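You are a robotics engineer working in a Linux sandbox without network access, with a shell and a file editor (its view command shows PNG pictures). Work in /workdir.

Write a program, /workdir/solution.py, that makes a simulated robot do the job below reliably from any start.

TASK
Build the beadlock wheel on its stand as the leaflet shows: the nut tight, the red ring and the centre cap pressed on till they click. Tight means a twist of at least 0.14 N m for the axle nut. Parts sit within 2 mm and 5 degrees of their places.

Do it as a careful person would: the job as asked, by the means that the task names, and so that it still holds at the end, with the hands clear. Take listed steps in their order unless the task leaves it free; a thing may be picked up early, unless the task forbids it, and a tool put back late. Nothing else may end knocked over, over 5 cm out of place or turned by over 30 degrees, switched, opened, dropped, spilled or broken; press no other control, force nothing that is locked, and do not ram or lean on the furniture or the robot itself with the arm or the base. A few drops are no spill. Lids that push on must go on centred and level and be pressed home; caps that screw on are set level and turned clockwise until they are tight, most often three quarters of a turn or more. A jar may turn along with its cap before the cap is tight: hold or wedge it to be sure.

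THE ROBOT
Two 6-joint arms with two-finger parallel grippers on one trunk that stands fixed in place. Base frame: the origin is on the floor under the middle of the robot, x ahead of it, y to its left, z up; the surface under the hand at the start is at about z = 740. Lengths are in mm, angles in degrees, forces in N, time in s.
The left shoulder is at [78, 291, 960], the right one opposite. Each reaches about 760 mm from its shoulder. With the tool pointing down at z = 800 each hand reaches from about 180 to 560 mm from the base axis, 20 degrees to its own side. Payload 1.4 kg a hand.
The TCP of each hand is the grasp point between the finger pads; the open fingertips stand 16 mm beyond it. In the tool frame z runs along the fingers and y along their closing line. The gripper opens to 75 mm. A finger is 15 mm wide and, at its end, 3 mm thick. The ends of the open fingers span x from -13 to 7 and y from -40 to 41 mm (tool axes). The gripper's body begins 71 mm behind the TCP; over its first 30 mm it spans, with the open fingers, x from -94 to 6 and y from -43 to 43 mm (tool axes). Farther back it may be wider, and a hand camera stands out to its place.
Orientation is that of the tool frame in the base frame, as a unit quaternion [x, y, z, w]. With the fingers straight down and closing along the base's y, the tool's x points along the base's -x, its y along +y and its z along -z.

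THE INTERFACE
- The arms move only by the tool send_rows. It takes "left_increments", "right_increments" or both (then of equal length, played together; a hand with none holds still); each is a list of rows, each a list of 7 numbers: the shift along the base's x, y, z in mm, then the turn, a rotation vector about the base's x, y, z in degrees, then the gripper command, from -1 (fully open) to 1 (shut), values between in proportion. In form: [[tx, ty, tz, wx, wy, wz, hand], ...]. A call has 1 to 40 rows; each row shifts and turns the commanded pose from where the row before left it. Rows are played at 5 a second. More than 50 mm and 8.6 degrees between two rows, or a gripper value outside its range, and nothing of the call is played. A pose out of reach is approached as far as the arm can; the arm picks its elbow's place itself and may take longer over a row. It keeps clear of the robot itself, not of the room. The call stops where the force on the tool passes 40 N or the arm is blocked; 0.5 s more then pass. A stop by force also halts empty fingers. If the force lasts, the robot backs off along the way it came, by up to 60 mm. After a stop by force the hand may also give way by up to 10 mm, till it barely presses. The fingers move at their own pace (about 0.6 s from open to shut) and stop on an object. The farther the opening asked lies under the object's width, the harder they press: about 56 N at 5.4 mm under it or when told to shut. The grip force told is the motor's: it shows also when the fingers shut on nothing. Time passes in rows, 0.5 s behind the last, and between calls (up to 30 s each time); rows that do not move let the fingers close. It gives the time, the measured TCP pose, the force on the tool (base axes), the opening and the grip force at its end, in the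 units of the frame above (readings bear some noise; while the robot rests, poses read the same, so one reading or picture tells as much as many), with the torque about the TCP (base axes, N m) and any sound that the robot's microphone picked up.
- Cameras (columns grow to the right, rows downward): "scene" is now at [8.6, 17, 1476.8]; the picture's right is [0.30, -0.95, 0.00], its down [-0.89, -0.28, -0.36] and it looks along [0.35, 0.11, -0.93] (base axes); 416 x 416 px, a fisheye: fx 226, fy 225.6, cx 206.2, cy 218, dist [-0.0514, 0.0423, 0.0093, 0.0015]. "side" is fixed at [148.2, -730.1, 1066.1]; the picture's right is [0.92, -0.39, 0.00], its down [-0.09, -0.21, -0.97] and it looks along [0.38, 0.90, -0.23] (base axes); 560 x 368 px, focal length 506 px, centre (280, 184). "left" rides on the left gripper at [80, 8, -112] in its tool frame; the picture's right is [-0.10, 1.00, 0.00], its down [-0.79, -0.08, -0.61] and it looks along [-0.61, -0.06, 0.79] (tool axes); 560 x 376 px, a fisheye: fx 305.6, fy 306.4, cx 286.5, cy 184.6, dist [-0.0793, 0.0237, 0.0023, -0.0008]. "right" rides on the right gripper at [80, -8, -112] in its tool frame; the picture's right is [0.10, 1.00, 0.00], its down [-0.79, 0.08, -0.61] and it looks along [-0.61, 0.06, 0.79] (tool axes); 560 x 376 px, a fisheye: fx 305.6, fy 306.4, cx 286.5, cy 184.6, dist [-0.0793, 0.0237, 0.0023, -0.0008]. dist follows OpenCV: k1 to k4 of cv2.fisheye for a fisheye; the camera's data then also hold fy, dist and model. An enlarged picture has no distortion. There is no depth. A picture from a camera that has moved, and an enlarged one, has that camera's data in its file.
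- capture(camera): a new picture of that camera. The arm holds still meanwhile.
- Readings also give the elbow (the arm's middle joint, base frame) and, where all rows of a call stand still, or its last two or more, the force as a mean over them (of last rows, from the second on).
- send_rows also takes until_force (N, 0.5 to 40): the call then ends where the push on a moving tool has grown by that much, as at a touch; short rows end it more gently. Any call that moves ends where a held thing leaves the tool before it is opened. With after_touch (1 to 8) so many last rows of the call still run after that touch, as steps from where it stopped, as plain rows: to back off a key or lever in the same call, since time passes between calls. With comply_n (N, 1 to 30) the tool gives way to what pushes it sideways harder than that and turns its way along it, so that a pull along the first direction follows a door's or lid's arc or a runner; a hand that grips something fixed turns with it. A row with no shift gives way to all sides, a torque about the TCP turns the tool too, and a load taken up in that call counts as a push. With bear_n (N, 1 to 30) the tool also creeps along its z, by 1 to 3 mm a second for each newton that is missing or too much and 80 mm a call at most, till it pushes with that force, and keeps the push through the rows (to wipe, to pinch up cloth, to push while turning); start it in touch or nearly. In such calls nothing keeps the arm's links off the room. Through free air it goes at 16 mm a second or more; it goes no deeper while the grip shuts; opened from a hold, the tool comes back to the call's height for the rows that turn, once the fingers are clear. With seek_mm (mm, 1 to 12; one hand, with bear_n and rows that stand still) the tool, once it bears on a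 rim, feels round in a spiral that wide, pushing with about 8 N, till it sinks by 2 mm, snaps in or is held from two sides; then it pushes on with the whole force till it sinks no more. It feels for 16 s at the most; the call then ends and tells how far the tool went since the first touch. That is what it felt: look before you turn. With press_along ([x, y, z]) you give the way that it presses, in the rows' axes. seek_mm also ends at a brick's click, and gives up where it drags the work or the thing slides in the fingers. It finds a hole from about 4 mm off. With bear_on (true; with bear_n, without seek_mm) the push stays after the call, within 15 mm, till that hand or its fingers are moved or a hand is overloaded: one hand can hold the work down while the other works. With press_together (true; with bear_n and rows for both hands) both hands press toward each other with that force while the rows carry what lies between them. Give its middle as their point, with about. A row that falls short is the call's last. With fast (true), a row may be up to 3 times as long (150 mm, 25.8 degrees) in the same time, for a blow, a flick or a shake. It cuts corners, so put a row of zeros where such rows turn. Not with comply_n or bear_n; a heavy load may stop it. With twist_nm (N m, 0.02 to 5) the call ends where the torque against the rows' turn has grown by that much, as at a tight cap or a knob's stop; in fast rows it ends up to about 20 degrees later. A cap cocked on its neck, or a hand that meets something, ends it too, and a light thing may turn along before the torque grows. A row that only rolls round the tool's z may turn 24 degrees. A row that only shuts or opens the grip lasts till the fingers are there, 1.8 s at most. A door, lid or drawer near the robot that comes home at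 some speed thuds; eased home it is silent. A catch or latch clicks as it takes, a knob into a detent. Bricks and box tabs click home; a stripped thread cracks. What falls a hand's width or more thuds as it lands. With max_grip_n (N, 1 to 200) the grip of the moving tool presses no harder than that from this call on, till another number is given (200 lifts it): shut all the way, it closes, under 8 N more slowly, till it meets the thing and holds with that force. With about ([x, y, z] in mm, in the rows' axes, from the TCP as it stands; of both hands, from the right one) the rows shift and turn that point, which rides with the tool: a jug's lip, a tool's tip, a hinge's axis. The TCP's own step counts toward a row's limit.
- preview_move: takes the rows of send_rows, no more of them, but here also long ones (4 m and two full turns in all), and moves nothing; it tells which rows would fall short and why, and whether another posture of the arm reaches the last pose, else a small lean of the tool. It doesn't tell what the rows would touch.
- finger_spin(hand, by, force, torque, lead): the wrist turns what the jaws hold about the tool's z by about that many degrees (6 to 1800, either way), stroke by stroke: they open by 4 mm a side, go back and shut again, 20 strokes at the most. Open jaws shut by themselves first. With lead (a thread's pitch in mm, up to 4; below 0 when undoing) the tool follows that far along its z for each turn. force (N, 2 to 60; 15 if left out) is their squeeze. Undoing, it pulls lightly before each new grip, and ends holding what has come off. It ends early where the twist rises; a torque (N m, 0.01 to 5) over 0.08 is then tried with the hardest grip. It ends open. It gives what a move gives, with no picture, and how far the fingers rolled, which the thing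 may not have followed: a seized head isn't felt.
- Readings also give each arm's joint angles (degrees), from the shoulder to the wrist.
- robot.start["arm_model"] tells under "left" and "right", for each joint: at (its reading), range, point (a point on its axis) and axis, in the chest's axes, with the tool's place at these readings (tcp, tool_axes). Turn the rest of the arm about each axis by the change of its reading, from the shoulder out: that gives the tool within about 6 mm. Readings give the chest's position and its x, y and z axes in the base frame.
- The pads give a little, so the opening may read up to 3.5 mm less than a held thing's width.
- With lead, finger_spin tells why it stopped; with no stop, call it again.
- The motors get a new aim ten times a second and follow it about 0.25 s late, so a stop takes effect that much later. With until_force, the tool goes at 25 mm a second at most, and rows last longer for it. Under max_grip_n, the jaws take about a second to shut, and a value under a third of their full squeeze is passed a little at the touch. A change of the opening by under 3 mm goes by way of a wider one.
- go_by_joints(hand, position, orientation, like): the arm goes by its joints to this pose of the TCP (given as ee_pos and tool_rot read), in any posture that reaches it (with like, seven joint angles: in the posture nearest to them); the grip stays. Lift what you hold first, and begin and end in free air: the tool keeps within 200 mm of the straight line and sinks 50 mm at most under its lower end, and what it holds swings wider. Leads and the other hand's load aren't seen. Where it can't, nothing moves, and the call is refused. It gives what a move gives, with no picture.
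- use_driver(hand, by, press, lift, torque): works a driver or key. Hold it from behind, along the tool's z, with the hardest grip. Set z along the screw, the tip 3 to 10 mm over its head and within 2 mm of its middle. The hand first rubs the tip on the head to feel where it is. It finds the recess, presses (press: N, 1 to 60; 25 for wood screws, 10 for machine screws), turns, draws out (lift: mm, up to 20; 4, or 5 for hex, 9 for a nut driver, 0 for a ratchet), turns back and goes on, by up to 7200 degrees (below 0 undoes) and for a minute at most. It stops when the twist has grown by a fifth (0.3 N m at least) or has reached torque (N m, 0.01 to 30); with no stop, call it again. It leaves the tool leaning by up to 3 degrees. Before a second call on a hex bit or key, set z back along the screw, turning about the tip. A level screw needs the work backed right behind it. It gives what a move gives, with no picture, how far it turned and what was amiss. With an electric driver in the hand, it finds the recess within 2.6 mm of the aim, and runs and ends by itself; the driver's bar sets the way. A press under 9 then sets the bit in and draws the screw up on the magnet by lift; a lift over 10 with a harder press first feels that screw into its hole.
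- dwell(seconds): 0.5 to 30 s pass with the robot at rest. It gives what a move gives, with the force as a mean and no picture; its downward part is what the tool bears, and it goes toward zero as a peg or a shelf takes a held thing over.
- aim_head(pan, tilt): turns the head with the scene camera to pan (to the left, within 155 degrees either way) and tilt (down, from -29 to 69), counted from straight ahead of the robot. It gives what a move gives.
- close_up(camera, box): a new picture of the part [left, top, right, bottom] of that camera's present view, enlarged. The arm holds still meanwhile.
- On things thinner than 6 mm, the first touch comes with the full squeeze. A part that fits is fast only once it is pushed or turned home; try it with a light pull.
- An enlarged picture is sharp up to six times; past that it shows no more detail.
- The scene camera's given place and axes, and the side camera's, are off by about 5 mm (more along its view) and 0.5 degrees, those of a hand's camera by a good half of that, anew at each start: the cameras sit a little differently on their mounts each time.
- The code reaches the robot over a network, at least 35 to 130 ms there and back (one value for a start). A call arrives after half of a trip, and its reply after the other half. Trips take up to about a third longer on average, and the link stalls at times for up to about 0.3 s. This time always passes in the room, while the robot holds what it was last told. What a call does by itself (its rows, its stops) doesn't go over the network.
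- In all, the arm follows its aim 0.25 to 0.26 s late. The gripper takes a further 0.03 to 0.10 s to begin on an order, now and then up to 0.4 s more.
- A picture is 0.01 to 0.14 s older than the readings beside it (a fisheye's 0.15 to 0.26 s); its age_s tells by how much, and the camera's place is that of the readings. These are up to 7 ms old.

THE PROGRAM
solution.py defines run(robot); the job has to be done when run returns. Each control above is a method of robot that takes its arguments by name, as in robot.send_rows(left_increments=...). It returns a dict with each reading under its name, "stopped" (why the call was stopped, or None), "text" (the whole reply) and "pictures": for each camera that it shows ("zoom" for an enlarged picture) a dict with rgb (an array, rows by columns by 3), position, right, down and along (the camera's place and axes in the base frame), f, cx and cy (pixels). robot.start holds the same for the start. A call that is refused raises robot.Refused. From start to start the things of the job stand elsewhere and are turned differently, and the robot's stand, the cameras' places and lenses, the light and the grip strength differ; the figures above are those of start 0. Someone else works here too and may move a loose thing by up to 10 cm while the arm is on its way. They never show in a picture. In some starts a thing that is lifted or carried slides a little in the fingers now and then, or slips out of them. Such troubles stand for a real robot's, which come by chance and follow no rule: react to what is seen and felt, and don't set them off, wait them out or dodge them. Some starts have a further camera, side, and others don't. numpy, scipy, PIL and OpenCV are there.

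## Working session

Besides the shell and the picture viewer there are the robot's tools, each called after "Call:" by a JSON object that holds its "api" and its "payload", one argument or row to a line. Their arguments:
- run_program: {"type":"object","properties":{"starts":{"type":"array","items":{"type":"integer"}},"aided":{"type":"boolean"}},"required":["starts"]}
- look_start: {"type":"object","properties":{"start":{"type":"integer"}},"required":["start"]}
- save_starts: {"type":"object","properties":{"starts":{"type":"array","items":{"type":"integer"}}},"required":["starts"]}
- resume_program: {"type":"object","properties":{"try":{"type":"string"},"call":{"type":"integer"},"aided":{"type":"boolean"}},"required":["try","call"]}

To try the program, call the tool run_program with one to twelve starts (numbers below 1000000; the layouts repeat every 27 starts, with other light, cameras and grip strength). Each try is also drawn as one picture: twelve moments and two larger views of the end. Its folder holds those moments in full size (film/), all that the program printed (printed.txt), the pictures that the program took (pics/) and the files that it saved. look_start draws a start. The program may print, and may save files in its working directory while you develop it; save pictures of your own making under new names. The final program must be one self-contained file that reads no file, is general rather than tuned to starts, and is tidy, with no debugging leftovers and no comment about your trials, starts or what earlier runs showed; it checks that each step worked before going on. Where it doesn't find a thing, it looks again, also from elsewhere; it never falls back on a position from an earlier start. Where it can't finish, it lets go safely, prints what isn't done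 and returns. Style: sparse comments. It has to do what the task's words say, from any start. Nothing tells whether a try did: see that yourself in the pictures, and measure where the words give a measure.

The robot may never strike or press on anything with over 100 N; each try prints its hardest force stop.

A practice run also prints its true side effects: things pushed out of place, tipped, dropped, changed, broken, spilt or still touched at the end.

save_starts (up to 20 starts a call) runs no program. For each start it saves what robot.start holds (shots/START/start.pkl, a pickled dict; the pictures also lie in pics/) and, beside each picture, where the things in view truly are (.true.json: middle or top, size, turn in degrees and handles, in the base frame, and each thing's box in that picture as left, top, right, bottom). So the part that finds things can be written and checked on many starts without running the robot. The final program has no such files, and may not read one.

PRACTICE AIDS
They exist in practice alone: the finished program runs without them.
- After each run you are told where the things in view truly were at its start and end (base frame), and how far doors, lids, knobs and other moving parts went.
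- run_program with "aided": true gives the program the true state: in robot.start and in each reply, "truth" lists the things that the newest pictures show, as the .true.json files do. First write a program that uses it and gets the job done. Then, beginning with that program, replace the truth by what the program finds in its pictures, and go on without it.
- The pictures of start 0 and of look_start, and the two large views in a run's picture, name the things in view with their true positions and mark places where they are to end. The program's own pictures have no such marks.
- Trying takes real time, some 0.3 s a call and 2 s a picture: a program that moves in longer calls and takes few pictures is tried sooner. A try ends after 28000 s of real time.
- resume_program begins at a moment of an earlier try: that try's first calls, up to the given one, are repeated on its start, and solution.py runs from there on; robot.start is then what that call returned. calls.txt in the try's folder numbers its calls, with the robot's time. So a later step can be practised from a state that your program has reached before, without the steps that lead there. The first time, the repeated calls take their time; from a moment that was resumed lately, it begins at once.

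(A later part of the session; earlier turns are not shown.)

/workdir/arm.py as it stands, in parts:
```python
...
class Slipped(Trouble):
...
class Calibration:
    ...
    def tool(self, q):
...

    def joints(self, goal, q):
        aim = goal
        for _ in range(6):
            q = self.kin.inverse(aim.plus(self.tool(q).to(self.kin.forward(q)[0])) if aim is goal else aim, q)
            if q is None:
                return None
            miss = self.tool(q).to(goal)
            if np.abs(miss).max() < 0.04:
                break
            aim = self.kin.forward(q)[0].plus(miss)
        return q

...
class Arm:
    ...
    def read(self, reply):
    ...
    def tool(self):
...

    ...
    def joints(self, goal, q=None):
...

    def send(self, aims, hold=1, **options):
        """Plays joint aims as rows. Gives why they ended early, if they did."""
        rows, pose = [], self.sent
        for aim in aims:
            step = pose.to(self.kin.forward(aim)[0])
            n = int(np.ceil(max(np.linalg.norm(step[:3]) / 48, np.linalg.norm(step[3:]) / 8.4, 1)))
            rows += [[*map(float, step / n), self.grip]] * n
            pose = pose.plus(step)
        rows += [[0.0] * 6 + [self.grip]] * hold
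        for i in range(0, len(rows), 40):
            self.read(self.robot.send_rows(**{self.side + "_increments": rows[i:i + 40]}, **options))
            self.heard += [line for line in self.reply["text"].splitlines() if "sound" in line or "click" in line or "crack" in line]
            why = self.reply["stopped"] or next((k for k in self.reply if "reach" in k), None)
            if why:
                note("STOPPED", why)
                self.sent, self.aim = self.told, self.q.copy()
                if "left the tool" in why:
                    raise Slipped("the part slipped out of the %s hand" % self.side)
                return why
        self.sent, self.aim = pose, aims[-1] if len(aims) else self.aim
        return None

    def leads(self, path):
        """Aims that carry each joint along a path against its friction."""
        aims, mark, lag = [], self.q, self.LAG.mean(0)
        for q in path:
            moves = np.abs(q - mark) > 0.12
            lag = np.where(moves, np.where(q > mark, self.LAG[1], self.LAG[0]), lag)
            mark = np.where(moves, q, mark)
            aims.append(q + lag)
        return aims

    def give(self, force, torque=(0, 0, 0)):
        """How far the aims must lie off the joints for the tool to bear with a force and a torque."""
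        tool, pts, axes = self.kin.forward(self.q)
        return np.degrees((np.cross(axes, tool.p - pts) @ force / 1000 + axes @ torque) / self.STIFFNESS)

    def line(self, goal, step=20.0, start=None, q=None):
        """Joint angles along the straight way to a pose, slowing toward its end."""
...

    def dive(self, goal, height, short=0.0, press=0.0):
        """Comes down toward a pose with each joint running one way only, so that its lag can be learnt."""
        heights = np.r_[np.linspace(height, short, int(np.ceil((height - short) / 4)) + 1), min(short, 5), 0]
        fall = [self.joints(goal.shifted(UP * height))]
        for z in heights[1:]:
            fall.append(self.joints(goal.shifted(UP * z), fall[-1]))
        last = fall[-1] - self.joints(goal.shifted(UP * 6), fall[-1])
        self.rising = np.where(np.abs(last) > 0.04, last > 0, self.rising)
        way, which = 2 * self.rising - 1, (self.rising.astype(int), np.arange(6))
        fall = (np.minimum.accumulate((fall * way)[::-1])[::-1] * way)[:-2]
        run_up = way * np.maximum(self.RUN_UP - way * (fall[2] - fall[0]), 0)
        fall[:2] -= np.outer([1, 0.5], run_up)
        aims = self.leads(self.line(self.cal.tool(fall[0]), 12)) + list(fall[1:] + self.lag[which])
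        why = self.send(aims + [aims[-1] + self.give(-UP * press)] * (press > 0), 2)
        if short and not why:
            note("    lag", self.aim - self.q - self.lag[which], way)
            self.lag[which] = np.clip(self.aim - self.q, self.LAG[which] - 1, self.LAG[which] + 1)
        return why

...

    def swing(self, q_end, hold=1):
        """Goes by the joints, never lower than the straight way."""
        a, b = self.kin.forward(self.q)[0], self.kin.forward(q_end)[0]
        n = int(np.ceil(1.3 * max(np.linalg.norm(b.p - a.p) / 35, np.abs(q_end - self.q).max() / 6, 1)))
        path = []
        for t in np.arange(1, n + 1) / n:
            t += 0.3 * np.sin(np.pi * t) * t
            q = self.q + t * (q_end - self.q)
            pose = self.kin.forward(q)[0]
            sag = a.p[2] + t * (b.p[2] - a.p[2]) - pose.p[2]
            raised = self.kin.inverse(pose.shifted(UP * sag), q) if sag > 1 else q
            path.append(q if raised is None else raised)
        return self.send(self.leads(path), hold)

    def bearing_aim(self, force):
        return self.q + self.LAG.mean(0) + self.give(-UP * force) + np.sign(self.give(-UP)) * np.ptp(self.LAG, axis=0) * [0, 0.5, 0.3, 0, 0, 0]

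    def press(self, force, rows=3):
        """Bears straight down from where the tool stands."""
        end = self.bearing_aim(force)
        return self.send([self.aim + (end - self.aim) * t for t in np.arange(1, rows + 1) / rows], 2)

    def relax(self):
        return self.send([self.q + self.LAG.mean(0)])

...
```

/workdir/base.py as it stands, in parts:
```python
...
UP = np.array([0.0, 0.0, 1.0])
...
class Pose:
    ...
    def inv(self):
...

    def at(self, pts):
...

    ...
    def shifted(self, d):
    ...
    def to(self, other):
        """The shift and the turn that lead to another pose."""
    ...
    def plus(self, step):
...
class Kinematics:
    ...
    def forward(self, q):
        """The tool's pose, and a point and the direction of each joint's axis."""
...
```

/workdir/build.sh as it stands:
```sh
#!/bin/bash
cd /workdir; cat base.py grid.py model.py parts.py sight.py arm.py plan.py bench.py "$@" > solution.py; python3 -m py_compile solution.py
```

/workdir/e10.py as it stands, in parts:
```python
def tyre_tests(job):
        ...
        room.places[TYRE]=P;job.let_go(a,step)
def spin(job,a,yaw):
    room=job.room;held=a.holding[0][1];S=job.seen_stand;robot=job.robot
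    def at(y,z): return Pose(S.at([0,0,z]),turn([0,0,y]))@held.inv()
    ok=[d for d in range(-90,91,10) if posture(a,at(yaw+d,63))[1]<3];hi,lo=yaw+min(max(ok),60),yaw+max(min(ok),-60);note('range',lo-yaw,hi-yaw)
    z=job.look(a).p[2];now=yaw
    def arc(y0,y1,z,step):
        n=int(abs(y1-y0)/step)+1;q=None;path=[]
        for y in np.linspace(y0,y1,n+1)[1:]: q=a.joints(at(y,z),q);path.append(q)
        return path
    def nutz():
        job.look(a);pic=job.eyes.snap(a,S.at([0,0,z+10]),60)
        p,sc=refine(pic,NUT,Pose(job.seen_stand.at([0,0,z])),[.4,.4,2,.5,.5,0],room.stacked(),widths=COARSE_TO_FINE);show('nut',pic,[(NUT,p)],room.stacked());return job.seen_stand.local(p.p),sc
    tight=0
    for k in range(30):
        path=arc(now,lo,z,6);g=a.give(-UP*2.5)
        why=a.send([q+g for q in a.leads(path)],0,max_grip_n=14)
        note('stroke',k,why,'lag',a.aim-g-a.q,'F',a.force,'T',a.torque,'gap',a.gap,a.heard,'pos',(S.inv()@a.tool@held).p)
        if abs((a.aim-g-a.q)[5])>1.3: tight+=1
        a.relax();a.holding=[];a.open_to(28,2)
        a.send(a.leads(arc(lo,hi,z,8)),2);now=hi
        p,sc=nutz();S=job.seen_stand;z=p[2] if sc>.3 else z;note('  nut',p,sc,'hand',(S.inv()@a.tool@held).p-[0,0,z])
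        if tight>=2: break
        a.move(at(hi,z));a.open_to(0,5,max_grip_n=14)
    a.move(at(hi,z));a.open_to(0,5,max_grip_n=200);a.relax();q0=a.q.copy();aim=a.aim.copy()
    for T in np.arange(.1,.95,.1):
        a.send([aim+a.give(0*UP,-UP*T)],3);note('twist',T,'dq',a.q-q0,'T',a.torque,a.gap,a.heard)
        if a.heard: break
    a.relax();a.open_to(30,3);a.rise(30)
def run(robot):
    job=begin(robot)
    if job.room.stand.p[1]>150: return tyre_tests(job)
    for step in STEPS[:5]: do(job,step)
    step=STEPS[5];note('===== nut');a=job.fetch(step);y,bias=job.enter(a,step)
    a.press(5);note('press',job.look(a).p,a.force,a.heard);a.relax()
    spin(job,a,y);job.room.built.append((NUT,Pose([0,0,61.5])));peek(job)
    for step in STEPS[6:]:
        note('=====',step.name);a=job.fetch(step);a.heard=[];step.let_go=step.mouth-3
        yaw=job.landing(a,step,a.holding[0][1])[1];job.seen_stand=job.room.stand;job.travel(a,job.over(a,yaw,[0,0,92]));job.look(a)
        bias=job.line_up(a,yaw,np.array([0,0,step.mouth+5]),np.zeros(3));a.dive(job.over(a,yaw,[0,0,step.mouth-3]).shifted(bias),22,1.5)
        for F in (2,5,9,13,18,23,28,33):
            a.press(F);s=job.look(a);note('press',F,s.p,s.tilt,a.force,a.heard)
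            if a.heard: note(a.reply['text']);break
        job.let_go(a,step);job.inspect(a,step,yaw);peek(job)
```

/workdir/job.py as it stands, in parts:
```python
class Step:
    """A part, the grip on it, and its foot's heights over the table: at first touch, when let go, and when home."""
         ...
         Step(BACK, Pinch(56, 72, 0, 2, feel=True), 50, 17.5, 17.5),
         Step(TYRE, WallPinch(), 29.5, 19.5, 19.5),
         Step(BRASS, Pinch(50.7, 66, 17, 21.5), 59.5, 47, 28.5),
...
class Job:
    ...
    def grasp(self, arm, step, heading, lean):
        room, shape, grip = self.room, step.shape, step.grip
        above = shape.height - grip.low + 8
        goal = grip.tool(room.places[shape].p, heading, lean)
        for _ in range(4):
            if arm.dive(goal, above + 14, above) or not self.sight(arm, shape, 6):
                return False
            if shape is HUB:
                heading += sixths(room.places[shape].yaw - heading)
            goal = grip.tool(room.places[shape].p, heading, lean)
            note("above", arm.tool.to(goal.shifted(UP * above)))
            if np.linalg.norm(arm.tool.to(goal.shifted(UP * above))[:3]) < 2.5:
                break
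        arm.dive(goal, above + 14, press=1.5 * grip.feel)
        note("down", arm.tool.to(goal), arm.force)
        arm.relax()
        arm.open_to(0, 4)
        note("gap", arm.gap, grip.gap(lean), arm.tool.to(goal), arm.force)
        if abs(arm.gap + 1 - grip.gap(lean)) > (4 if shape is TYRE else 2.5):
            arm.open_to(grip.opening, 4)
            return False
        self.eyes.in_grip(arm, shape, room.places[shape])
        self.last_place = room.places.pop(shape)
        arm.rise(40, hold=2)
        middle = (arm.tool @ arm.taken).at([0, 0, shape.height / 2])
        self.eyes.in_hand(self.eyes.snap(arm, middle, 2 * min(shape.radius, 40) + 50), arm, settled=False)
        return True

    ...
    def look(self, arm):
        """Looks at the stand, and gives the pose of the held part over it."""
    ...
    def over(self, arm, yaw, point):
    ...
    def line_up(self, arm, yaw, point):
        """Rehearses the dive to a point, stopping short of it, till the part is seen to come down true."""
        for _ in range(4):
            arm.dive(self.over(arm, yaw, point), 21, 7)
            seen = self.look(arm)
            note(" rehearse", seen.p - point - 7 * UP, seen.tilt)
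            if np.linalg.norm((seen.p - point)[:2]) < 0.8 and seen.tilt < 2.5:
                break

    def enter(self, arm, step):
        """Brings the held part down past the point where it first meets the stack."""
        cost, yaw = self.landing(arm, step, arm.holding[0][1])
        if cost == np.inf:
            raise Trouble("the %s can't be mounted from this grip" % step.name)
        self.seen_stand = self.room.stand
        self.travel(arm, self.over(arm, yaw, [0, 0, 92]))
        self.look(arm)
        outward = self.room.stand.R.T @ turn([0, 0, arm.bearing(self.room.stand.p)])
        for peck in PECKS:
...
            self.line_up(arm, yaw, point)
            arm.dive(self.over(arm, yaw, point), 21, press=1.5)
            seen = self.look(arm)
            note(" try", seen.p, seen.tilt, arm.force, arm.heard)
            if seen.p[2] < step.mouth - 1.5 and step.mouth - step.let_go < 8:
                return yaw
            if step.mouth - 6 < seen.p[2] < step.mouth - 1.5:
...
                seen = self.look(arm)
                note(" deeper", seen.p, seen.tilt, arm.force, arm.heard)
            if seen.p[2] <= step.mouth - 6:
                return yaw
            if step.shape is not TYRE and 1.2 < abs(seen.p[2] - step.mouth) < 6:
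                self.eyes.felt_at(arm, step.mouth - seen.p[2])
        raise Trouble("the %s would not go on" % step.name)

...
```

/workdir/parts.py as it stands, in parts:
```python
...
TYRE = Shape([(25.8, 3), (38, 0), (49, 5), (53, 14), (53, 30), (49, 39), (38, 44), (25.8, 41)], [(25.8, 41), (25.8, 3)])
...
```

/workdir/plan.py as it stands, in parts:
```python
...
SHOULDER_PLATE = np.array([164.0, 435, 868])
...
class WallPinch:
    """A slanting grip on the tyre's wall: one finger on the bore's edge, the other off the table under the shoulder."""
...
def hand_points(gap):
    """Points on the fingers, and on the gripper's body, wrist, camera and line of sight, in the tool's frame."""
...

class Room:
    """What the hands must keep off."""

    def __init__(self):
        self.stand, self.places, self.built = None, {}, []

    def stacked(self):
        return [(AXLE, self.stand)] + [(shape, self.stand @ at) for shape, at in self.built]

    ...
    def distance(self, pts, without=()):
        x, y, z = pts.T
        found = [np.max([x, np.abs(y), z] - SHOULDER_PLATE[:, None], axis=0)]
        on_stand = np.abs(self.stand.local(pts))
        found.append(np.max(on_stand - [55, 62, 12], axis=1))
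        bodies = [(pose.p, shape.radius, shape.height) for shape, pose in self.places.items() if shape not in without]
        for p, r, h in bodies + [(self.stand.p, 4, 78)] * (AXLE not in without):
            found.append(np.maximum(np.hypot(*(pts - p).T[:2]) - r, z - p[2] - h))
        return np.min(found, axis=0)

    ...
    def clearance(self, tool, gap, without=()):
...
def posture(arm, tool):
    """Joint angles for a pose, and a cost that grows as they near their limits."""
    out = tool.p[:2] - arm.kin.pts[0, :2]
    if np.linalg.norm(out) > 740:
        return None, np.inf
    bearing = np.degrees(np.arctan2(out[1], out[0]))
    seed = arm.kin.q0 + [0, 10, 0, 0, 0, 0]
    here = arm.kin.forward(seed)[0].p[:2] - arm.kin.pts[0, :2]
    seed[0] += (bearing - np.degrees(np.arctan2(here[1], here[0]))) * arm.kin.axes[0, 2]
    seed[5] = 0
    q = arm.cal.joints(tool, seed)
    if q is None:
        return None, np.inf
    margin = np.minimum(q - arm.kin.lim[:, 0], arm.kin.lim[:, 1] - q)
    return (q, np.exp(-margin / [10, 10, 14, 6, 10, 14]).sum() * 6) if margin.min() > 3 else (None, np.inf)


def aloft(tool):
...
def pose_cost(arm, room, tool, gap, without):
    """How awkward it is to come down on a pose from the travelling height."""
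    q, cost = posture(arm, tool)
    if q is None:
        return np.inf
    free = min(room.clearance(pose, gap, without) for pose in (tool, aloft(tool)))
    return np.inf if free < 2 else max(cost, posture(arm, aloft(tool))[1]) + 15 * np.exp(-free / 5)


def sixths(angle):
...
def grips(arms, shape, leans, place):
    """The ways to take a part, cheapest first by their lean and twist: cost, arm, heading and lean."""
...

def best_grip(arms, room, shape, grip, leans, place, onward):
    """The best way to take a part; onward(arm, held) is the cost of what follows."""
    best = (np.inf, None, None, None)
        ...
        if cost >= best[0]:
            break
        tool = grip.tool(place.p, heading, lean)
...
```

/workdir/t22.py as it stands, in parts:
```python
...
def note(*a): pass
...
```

```bash
cd /workdir && cat runs/025_start1/log.txt
```

```text
mid [22. 33. 91. 46. 90. -0.] [ 1.62  0.48  0.94 -0.16 -0.34 -0.02] [0.39 0.39 0.54] model [ 0.01 -0.39 -0.36]
far [44. 55. 53. 62. 90. -0.] [ 0.63 -0.71  0.21 -0.3  -0.12 -0.09] [0.49 1.28 3.28] model [ 0.18 -0.05 -0.51]
mid [22. 33. 91. 46. 90. -0.] [ 0.83 -0.87  0.56 -0.11 -0.21 -0.17] [0.67 0.12 0.21] model [ 0.04  0.45 -0.09]
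near [ 20.  11. 122.  37.  90.  -0.] [ 0.49 -1.36 -0.99 -0.09 -0.02 -0.3 ] [0.3  0.48 0.32] model [ 0.16  0.17 -0.36]
mid [22. 34. 90. 46. 90. -0.] [ 1.71 -0.45  0.67 -0.1  -0.19  0.03] [0.48 0.19 0.14] model [ 0.22  0.1  -0.03]
mid after swings [22. 32. 92. 45. 90. -0.] [-0.1  -2.01  0.63 -0.2  -0.31 -0.31] [0.21 0.72 0.17] model [ 0.2  -0.38 -0.11]
mid after tiny [23. 32. 94. 44. 90.  0.] [-7.6  -0.36 -1.05 -0.04 -0.1  -0.1 ] [0.89 1.2  1.63] model [ 0.33 -0.27 -0.07]
edge [44. 60. 43. 72. 90.  1.] [-7.22 -0.58  0.95 -0.2  -0.33  0.08] [0.96 0.4  3.68] model [ 0.38 -0.12  0.17]
mid after edge [23. 31. 94. 45. 90.  0.] [-8.05 -1.83 -0.39 -0.15 -0.22 -0.41] [0.29 0.35 0.59] model [0.46 0.68 0.02]
[ -3.4    1.7  -14.1    0.37   1.22  -0.1 ] time: 174.6
left_ee_pos: [417.2, 149.8, 855.2]
left_tool_rot -16.4, 0.0, 115.7, 80.0, 90.2, -0.3]
right_elbow: [8.9, -284.2, 1212.4]
chest position: [-0.1, -0.1, 960.2]
chest axes: [[1.0, 0.0, 0.0], [0.0, 1.0, 0.0], [0.0, 0.0, 1.0]]
head pan, tilt: [25.9, 46.7]
mid after sync [22. 33. 91. 46. 90. -0.] [ 0.85 -1.66  0.87 -0.19 -0.33 -0.4 ] [0.75 0.15 0.43] model [-0.01 -0.29  0.15]
far [44. 54. 53. 62. 90.  0.] [ 0.92 -1.35  1.76 -0.33 -0.27 -0.2 ] [0.58 0.55 1.26] model [ 0.16  0.2  -0.49]
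near [ 20.  11. 122.  36.  90.  -0.] [ 0.9  -1.4  -0.98 -0.03  0.06 -0.32] [0.49 0.15 0.16] model [ 0.22 -0.18 -0.24]
```

```bash
cd /workdir && python3 - <<'E'
s=open('arm.py').read()
old=s[s.index('    def send('):s.index('    def leads(')]
new='''    def send(self, aims, hold=1, **options):
        """Plays joint aims as rows, which count in tenths. Gives why they ended early, if they did."""
        rows, pose = [], self.sent
        for aim in aims:
            goal = self.kin.forward(aim)[0]
            way = pose.to(goal)
            for left in range(int(np.ceil(max(np.linalg.norm(way[:3]) / 48, np.linalg.norm(way[3:]) / 8.3, 1))), 0, -1):
                step = np.round(pose.to(goal) / left, 1)
                rows.append([*step.tolist(), self.grip])
                pose = pose.plus(step)
        rows += [[0.0] * 6 + [self.grip]] * hold
        for i in range(0, len(rows), 40):
            self.read(self.robot.send_rows(**{self.side + "_increments": rows[i:i + 40]}, **options))
            self.heard += [line for line in self.reply["text"].splitlines() if "sound" in line or "click" in line or "crack" in line]
            why = self.reply["stopped"] or next((k for k in self.reply if "reach" in k), None)
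            if why:
                note("STOPPED", why)
                self.take_stock("measured" in why)
                if "left the tool" in why:
                    raise Slipped("the part slipped out of the %s hand" % self.side)
                return why
        self.sent, self.aim = pose, aims[-1] if len(aims) else self.aim
        return None

    def take_stock(self, halted):
        """After rows that ended early, makes the commanded pose the measured one."""
        self.sent, self.aim = self.told, self.q.copy()
        if not halted:
            try:
                self.read(self.robot.go_by_joints(hand=self.side, position=self.told.p.tolist(), like=self.reply[self.side + "_joint angles"],
                                                  orientation=self.reply[self.side + "_tool_rot"]))
            except self.robot.Refused as e:
                note("REFUSED", e)

'''
s=s.replace(old,new)
old=s[s.index('    def dive('):s.index('    def swing(')]
new='''    def fall(self, goal, top, bottom):
        """Joint angles from one height over a pose to another, with no joint turning back before the pose."""
        path, way = [], 2 * self.rising - 1
        for z in [*np.linspace(top, bottom, max(int(np.ceil((top - bottom) / 4)), 2) + 1), min(bottom, 5), 0]:
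            path.append(self.joints(goal.shifted(UP * z), path[-1] if path else None))
        return (np.minimum.accumulate((path * way)[::-1])[::-1] * way)[:-2]

    def hover(self, goal, height):
        """Comes down to a height over a pose with each joint running as it will to the end, and learns their lag."""
        q = self.joints(goal)
        last = q - self.joints(goal.shifted(UP * 6), q)
        self.rising = np.where(np.abs(last) > 0.04, last > 0, self.rising)
        way, which = 2 * self.rising - 1, (self.rising.astype(int), np.arange(6))
        path = self.fall(goal, height + 14, height)
        path[:2] -= np.outer([1, 0.5], way * np.maximum(self.RUN_UP - way * (path[2] - path[0]), 0))
        why = self.send(self.leads(self.line(self.cal.tool(path[0]), 12)) + list(path[1:] + self.lag[which]), 2)
        if not why:
            note("    lag", self.aim - self.q - self.lag[which], way)
            self.lag[which] += 0.6 * (np.clip(self.aim - self.q, self.LAG[which] - 1, self.LAG[which] + 1) - self.lag[which])
        return why

    def sink(self, goal, press=0.0):
        """Goes on down from hovering."""
        aims = list(self.fall(goal, self.tool.p[2] - goal.p[2], 0)[1:] + self.lag[self.rising.astype(int), np.arange(6)])
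        return self.send(aims + [aims[-1] + self.give(-UP * press)] * (press > 0), 2)

    def wiggle(self, size=1.0, roll=0.0):
        """Keeps bearing down while the wrist circles, so that a part finds its way in."""
        middle = np.r_[self.aim[:3], self.aim[3:] - self.lag[self.rising.astype(int), np.arange(6)][3:]]
        swings = [[0, 0, 0, (0.65 + 0.5 * s) * np.cos(a), (0.45 + 1.2 * s) * np.sin(a), roll * np.sin(a * 1.5)]
                  for a, s in zip(np.arange(12) * np.pi / 3, np.linspace(0.4, 1, 12) * size)]
        return self.send([*(middle + swings), middle, self.aim], 2)

'''
s=s.replace(old,new)
old=s[s.index('    def bearing_aim('):s.index('    def relax(')]
new='''    def press(self, force, rows=3):
        """Bears straight down from where the tool stands."""
        end = self.q + self.LAG.mean(0) + self.give(-UP * force) + np.sign(self.give(-UP)) * np.ptp(self.LAG, axis=0) * [0, 0.5, 0.3, 0, 0, 0]
        return self.send([self.aim + (end - self.aim) * t for t in np.arange(1, rows + 1) / rows], 2)

'''
s=s.replace(old,new)
open('arm.py','w').write(s)

s=open('plan.py').read()
s=s.replace("""    return (q, np.exp(-margin / [10, 10, 14, 6, 10, 14]).sum() * 6) if""","""    return (q, np.exp(([0, 0, 24, 0, 0, 0] - margin) / [10, 10, 18, 6, 10, 14]).sum() * 6) if""")
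s=s.replace("""        x, y, z = pts.T
        found = [np.max([x, np.abs(y), z] - SHOULDER_PLATE[:, None], axis=0)]
""","""        z, found = pts[:, 2], [off_plate(pts)]
""")
s=s.replace("class Room:","""def off_plate(pts):
    return np.max(np.c_[pts[:, 0], np.abs(pts[:, 1]), pts[:, 2]] - SHOULDER_PLATE, axis=1)


class Room:""")
s=s.replace("""    free = min(room.clearance(pose, gap, without) for pose in (tool, aloft(tool)))
""","""    told = arm.kin.forward(q)[0].at(np.vstack(hand_points(gap)))
    free = min(off_plate(told).min() - 6, *(room.clearance(pose, gap, without) for pose in (tool, aloft(tool))))
""")
open('plan.py','w').write(s)

s=open('job.py').read()
s=s.replace("if arm.dive(goal, above + 14, above) or not","if arm.hover(goal, above) or not")
s=s.replace("        arm.dive(goal, above + 14, press=1.5 * grip.feel)\n","        arm.sink(goal, 1.5 * grip.feel)\n")
s=s.replace("arm.dive(self.over(arm, yaw, point), 21, 7)","arm.hover(self.over(arm, yaw, point), 7)")
s=s.replace("""            arm.dive(self.over(arm, yaw, point), 21, press=1.5)
            seen = self.look(arm)
            note(" try", seen.p, seen.tilt, arm.force, arm.heard)
""","""            arm.sink(self.over(arm, yaw, point), 1)
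            seen = self.look(arm)
            note(" try", seen.p, seen.tilt, arm.force, arm.heard)
            if seen.p[2] > step.mouth - 1.5:
                arm.wiggle(1.5, 3 * step.shape.sixfold)
                seen = self.look(arm)
                note(" wiggle", seen.p, seen.tilt, arm.force, arm.heard)
""")
s=s.replace("Step(TYRE, WallPinch(), 29.5,","Step(TYRE, WallPinch(), 23.5,")
open('job.py','w').write(s)
E
grep -n "mouth" job.py; time python3 t22.py 2>&1 | tail -30; cat t22.py
```

```text
6:    def __init__(self, shape, grip, mouth, let_go, seat):
7:        self.shape, self.grip, self.mouth, self.let_go, self.seat = shape, grip, mouth, let_go, seat
227:            point = outward @ [*peck, step.mouth - 3]
232:            if seen.p[2] > step.mouth - 1.5:
236:            if seen.p[2] < step.mouth - 1.5 and step.mouth - step.let_go < 8:
238:            if step.mouth - 6 < seen.p[2] < step.mouth - 1.5:
239:                arm.move(self.over(arm, yaw, [0, 0, step.mouth - 9]), 3, 2)
242:            if seen.p[2] <= step.mouth - 6:
244:            if step.shape is not TYRE and 1.2 < abs(seen.p[2] - step.mouth) < 6:
245:                self.eyes.felt_at(arm, step.mouth - seen.p[2])
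Still running in the background as job /tmp/bash_jobs.1000/7e38c59775f8 (pid 4875).
```

```bash
cd /workdir && cat t22.py; sleep 200; cat /tmp/bash_jobs.1000/7e38c59775f8/stdout | tail -40 | cut -c1-260
```

```text
from util import *
from devdata import LAY
exec(open('job.py').read())
class R: pass
def note(*a): pass
for s in range(27):
    r=R();r.start=pickle.load(open(f'shots/{s}/start.pkl','rb'))
    job=Job(r);room=job.room;job.hex_yaw=17
    for k,(x,y,a) in LAY[s].items():
        if k=='STAND': room.stand=Pose([x,y,TABLE],turn([0,0,a+90]))
        else: room.places[globals()[k]]=Pose([x,y,TABLE],turn([0,0,a]))
    out=[];t=time.time()
    for st in STEPS:
        try:
            a,h,l,spot=job.plan(st);job.working=a
            out.append('%s%d/%d%s'%(a.side[0],l,h-a.bearing(room.places[st.shape].p),'' if spot is None else '>%d,%d'%tuple(spot[:2])))
        except Trouble: out.append('NONE!')
        del room.places[st.shape]
    print(s,' '.join('%-9s'%o for o in out),'%.0fs'%(time.time()-t),flush=True)
6:    def __init__(self, shape, grip, mouth, let_go, seat):
7:        self.shape, self.grip, self.mouth, self.let_go, self.seat = shape, grip, mouth, let_go, seat
227:            point = outward @ [*peck, step.mouth - 3]
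232:            if seen.p[2] > step.mouth - 1.5:
236:            if seen.p[2] < step.mouth - 1.5 and step.mouth - step.let_go < 8:
238:            if step.mouth - 6 < seen.p[2] < step.mouth - 1.5:
239:                arm.move(self.over(arm, yaw, [0, 0, step.mouth - 9]), 3, 2)
242:            if seen.p[2] <= step.mouth - 6:
244:            if step.shape is not TYRE and 1.2 < abs(seen.p[2] - step.mouth) < 6:
245:                self.eyes.felt_at(arm, step.mouth - seen.p[2])
```

```bash
cd /workdir && kill -- -$(cat /tmp/bash_jobs.1000/7e38c59775f8/pid); python3 - <<'E'
s=open('plan.py').read()
old=s[s.index('def best_grip('):]
new='''def best_grip(arms, room, shape, grip, leans, place, onward, failed=()):
    """The best way to take a part; onward(arm, held) is the cost of what follows."""
    best, later = (np.inf, None, None, None), {}
    for cost, arm, heading, lean in grips(arms, shape, {lean: grip.leans[lean] for lean in leans}, place):
        if cost >= best[0]:
            break
        cost += 3 * sum(way[0] is arm and abs(way[1] - heading) < 25 and way[2] == lean for way in failed)
        tool = grip.tool(place.p, heading, lean)
        alike = arm, lean, round(sixths(place.yaw - heading)) * shape.sixfold
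        if cost + later.get(alike, 0) < best[0]:
            cost += pose_cost(arm, room, tool, grip.opening, (shape,))
            if cost < best[0] and alike not in later:
                later[alike] = onward(arm, tool.inv() @ place)
            best = min(best, (cost + later.get(alike, 0), arm, heading, lean), key=lambda b: b[0])
    return best
'''
s=s.replace(old,new)
s=s.replace("    q = arm.cal.joints(tool, seed)\n    if q is None:\n        return None, np.inf\n    margin","    q = arm.cal.joints(tool, seed, 2)\n    if q is None:\n        return None, np.inf\n    margin")
open('plan.py','w').write(s)
s=open('arm.py').read()
s=s.replace("""    def joints(self, goal, q):
        aim = goal
        for _ in range(6):""","""    def joints(self, goal, q, rounds=6):
        aim = goal
        for _ in range(rounds):""")
open('arm.py','w').write(s)
E
sed -i 's/for s in range(27):/for s in (map(int,sys.argv[1:]) if sys.argv[1:] else range(27)):/' t22.py
timeout 200 python3 -m cProfile -s cumtime t22.py 0 1 2 2>&1 | head -40 | cut -c1-170
```

```text
0 l30/-10   l30/-15   l-45/90   l30/0     r30/30    r30/0     l30/-29   l30/0     14s
1 r20/-10   l20/-15   l-45/60   l30/-59   r10/15    r20/0     r10/0     r10/30    14s
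2 l10/-10   l10/30    l-45/30   l20/0     l20/0     l10/0     l30/15    l10/0     13s
         9929746 function calls (9915079 primitive calls) in 42.032 seconds

   Ordered by: cumulative time

   ncalls  tottime  percall  cumtime  percall filename:lineno(function)
    389/1    0.069    0.000   42.034   42.034 {built-in method builtins.exec}
        1    0.002    0.002   42.034   42.034 t22.py:1(<module>)
       24    0.000    0.000   40.697    1.696 <string>:67(plan)
       24    0.000    0.000   40.697    1.696 <string>:71(direct)
       24    0.062    0.003   40.696    1.696 <string>:149(best_grip)
     2880    0.123    0.000   39.395    0.014 <string>:113(pose_cost)
     4081    0.283    0.000   30.348    0.007 <string>:92(posture)
     3989    0.114    0.000   28.919    0.007 <string>:33(joints)
     3989    2.630    0.001   19.592    0.005 <string>:137(inverse)
      153    0.001    0.000   16.487    0.108 <string>:73(<lambda>)
      153    0.002    0.000   16.486    0.108 <string>:63(landing)
      153    0.029    0.000   16.483    0.108 <string>:127(best_landing)
    51631    8.101    0.000   13.255    0.000 <string>:125(forward)
     4224    0.013    0.000    6.196    0.001 <string>:119(<genexpr>)
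     2816    0.134    0.000    6.183    0.002 <string>:87(clearance)
     4224    2.340    0.001    5.766    0.001 <string>:41(hand_points)
   452328    5.592    0.000    5.592    0.000 {Rodrigues}
     6468    0.231    0.000    5.262    0.001 <string>:27(tool)
    31788    1.300    0.000    4.210    0.000 numeric.py:1556(cross)
       56    0.007    0.000    3.208    0.057 __init__.py:1(<module>)
    68193    2.214    0.000    2.899    0.000 _index_tricks_impl.py:344(__getitem__)
     6468    0.247    0.000    2.834    0.000 <string>:23(weights)
     6474    0.093    0.000    2.811    0.000 <string>:53(to)
    95364    0.744    0.000    2.611    0.000 numeric.py:1482(moveaxis)
     6474    0.865    0.000    2.419    0.000 <string>:20(turn_of)
     5632    0.886    0.000    2.019    0.000 <string>:71(distance)
   113239    0.345    0.000    1.755    0.000 <string>:16(turn)
    63372    1.117    0.000    1.622    0.000 function_base.py:26(linspace)
   617477    1.616    0.000    1.616    0.000 {built-in method numpy.array}
   192870    1.060    0.000    1.553    0.000 numeric.py:1420(normalize_axis_tuple)
    25320    0.741    0.000    1.544    0.000 _linalg.py:382(solve)
    473/2    0.007    0.000    1.297    0.648 <frozen importlib._bootstrap>:1349(_find_and_load)
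```

```bash
cd /workdir && python3 - <<'E'
s=open('e10.py').read()
s=s[s.index('def spin('):]
s=s.replace("    if job.room.stand.p[1]>150: return tyre_tests(job)\n","")
s=s.replace("y,bias=job.enter","y=job.enter")
s=s.replace("bias=job.line_up(a,yaw,np.array([0,0,step.mouth+5]),np.zeros(3));a.dive(job.over(a,yaw,[0,0,step.mouth-3]).shifted(bias),22,1.5)","job.line_up(a,yaw,np.array([0,0,step.mouth-2]));a.sink(job.over(a,yaw,[0,0,step.mouth-4]),1)")
open('e14.py','w').write('\n'+s)
E
./build.sh devdata.py dev.py job.py ehelp.py e14.py
```

```text
(no output)
```

Call:
{"api": "run_program", "payload": {
  "starts": [2,1]
}}

```text
start 2: the program ran to its end; ended at 632 s after 401 calls; force stops 1, the hardest at 44 N; side effects: none; picture: runs/026_start2/film.png
truly, at the start (base frame, mm): hexagon hub middle [350.0, 168.0, 758.0], turned -35.0 degrees; back rim half middle [320.0, 329.0, 748.0], turned 13.0 degrees; brass weight ring middle [381.0, -103.0, 753.0], turned 50.0 degrees; crawler tyre middle [472.0, 311.0, 762.0], turned -101.0 degrees; front rim half middle [467.0, 32.0, 753.0], turned -161.0 degrees; axle nut middle [365.0, 72.0, 748.0], turned -16.0 degrees; beadlock ring middle [583.0, 102.0, 743.0], turned -93.0 degrees; centre cap middle [312.0, 68.0, 745.0], turned -90.0 degrees; wheel stand middle [465.0, 165.0, 776.0], turned -90.0 degrees; printed bumper middle [420.0, -185.0, 749.0], turned -6.0 degrees; brown mailer left inner wall middle [402.0, -299.0, 741.0], turned to -0.0 degrees (shut 90.0, open 0.0); brown mailer left wall top middle [402.0, -330.0, 741.0], turned to -0.0 degrees (shut 90.0, open 0.0); brown mailer left front ear middle [323.0, -373.0, 741.0], turned to -0.0 degrees (shut 90.0, open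 0.0); brown mailer left outer wall middle [402.0, -363.0, 741.0], turned to -0.0 degrees (shut 90.0, open 0.0); door lever middle [139.0, 572.0, 1021.0], turned to -0.0 degrees (shut 0.0, open 40.0); wheel leaflet middle [740.0, 110.0, 873.0], turned -90.0 degrees
truly, at the end (base frame, mm): hexagon hub middle [465.0, 165.0, 784.0], turned -19.0 degrees; back rim half middle [465.0, 164.0, 765.0], turned -19.0 degrees; brass weight ring middle [465.0, 165.0, 782.0], turned 83.0 degrees; crawler tyre middle [465.0, 164.0, 782.0], turned -132.0 degrees; front rim half middle [465.0, 164.0, 797.0], turned -139.0 degrees; axle nut middle [465.0, 165.0, 816.0], turned -177.0 degrees; beadlock ring middle [465.0, 164.0, 809.0], turned -105.0 degrees; centre cap middle [465.0, 165.0, 825.0], turned -64.0 degrees; wheel stand middle [465.0, 165.0, 776.0], turned -90.0 degrees; brown mailer left front ear middle [323.0, -373.0, 741.0], turned to -0.0 degrees (shut 90.0, open 0.0); wheel leaflet middle [740.0, 110.0, 873.0], turned -90.0 degrees; brown mailer front wall middle [322.0, -480.0, 741.0], turned to 0.0 degrees (shut 90.0, open 0.0); brown mailer left wall top middle [402.0, -330.0, 741.0], turned to -0.0 degrees (shut 90.0, open 0.0); brown mailer left outer wall middle [402.0, -363.0, 741.0], turned to -0.0 degrees (shut 90.0, open 0.0); brown mailer left inner wall middle [402.0, -299.0, 741.0], turned to -0.0 degrees (shut 90.0, open 0.0); brown mailer middle [402.0, -480.0, 741.0], turned -90.0 degrees
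truly, parts that move: brown mailer left inner wall turns from 90 (shut) to 0 (open) degrees: -0 at the start, -0 to -0 on the way, -0 at the end; brown mailer left wall top turns from 90 (shut) to 0 (open) degrees: -0 at the start, -0 to -0 on the way, -0 at the end; brown mailer left front ear turns from 90 (shut) to 0 (open) degrees: -0 at the start, -0 to -0 on the way, -0 at the end; brown mailer left outer wall turns from 90 (shut) to 0 (open) degrees: -0 at the start, -0 to -0 on the way, -0 at the end; door lever turns from 0 (shut) to 40 (open) degrees: -0 at the start, -0 to -0 on the way, -0 at the end; door turns from 0 (shut) to 100 (open) degrees: 0 at the start, 0 to 0 on the way, 0 at the end; brown mailer front wall turns from 90 (shut) to 0 (open) degrees: 0 at the start, 0 to 0 on the way, 0 at the end; brown mailer left back ear turns from 90 (shut) to 0 (open) degrees: 0 at the start, 0 to 0 on the way, 0 at the end

start 1: the program ran to its end; ended at 630 s after 381 calls; force stops 0; side effects: none; picture: runs/026_start1/film.png
truly, at the start (base frame, mm): hexagon hub middle [377.0, 61.0, 758.0], turned 158.0 degrees; back rim half middle [472.0, 163.0, 748.0], turned 15.0 degrees; brass weight ring middle [236.0, 9.0, 753.0], turned -152.0 degrees; crawler tyre middle [591.0, 41.0, 762.0], turned 92.0 degrees; front rim half middle [301.0, -135.0, 753.0], turned 154.0 degrees; axle nut middle [494.0, -115.0, 748.0], turned -76.0 degrees; beadlock ring middle [356.0, -229.0, 743.0], turned -13.0 degrees; centre cap middle [255.0, -78.0, 745.0], turned 25.0 degrees; door lever middle [467.0, 483.0, 1021.0], turned to -0.0 degrees (shut 0.0, open 40.0); door middle [263.0, 687.0, 999.0], turned to 0.0 degrees (shut 0.0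, open 100.0); wheel leaflet middle [566.0, -316.0, 873.0], turned -128.0 degrees; wheel stand middle [410.0, -35.0, 776.0], turned -135.0 degrees; printed bumper middle [131.0, -251.0, 749.0], turned -51.0 degrees
truly, at the end (base frame, mm): hexagon hub middle [410.0, -35.0, 784.0], turned 158.0 degrees; back rim half middle [410.0, -35.0, 765.0], turned -22.0 degrees; brass weight ring middle [410.0, -35.0, 782.0], turned 139.0 degrees; crawler tyre middle [410.0, -35.0, 782.0], turned 52.0 degrees; front rim half middle [410.0, -35.0, 797.0], turned 158.0 degrees; axle nut middle [410.0, -35.0, 816.0], turned 116.0 degrees; beadlock ring middle [410.0, -35.0, 809.0], turned 11.0 degrees; centre cap middle [410.0, -35.0, 825.0], turned -25.0 degrees; wheel stand middle [410.0, -35.0, 776.0], turned -135.0 degrees; door lever middle [467.0, 483.0, 1021.0], turned to -0.0 degrees (shut 0.0, open 40.0); wheel leaflet middle [566.0, -316.0, 873.0], turned -128.0 degrees; printed bumper middle [131.0, -251.0, 749.0], turned -51.0 degrees; door middle [263.0, 687.0, 999.0], turned to 0.0 degrees (shut 0.0, open 100.0)
truly, parts that move: door lever turns from 0 (shut) to 40 (open) degrees: -0 at the start, -0 to -0 on the way, -0 at the end; door turns from 0 (shut) to 100 (open) degrees: 0 at the start, 0 to 0 on the way, 0 at the end; brown mailer lid turns from 90 (shut) to 0 (open) degrees: -0 at the start, -0 to -0 on the way, -0 at the end; brown mailer back wall turns from 90 (shut) to 0 (open) degrees: -0 at the start, -0 to -0 on the way, -0 at the end; brown mailer tuck flap turns from 90 (shut) to 0 (open) degrees: -0 at the start, -0 to -0 on the way, -0 at the end; brown mailer front wall turns from 90 (shut) to 0 (open) degrees: 0 at the start, 0 to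 0 on the way, 0 at the end
```

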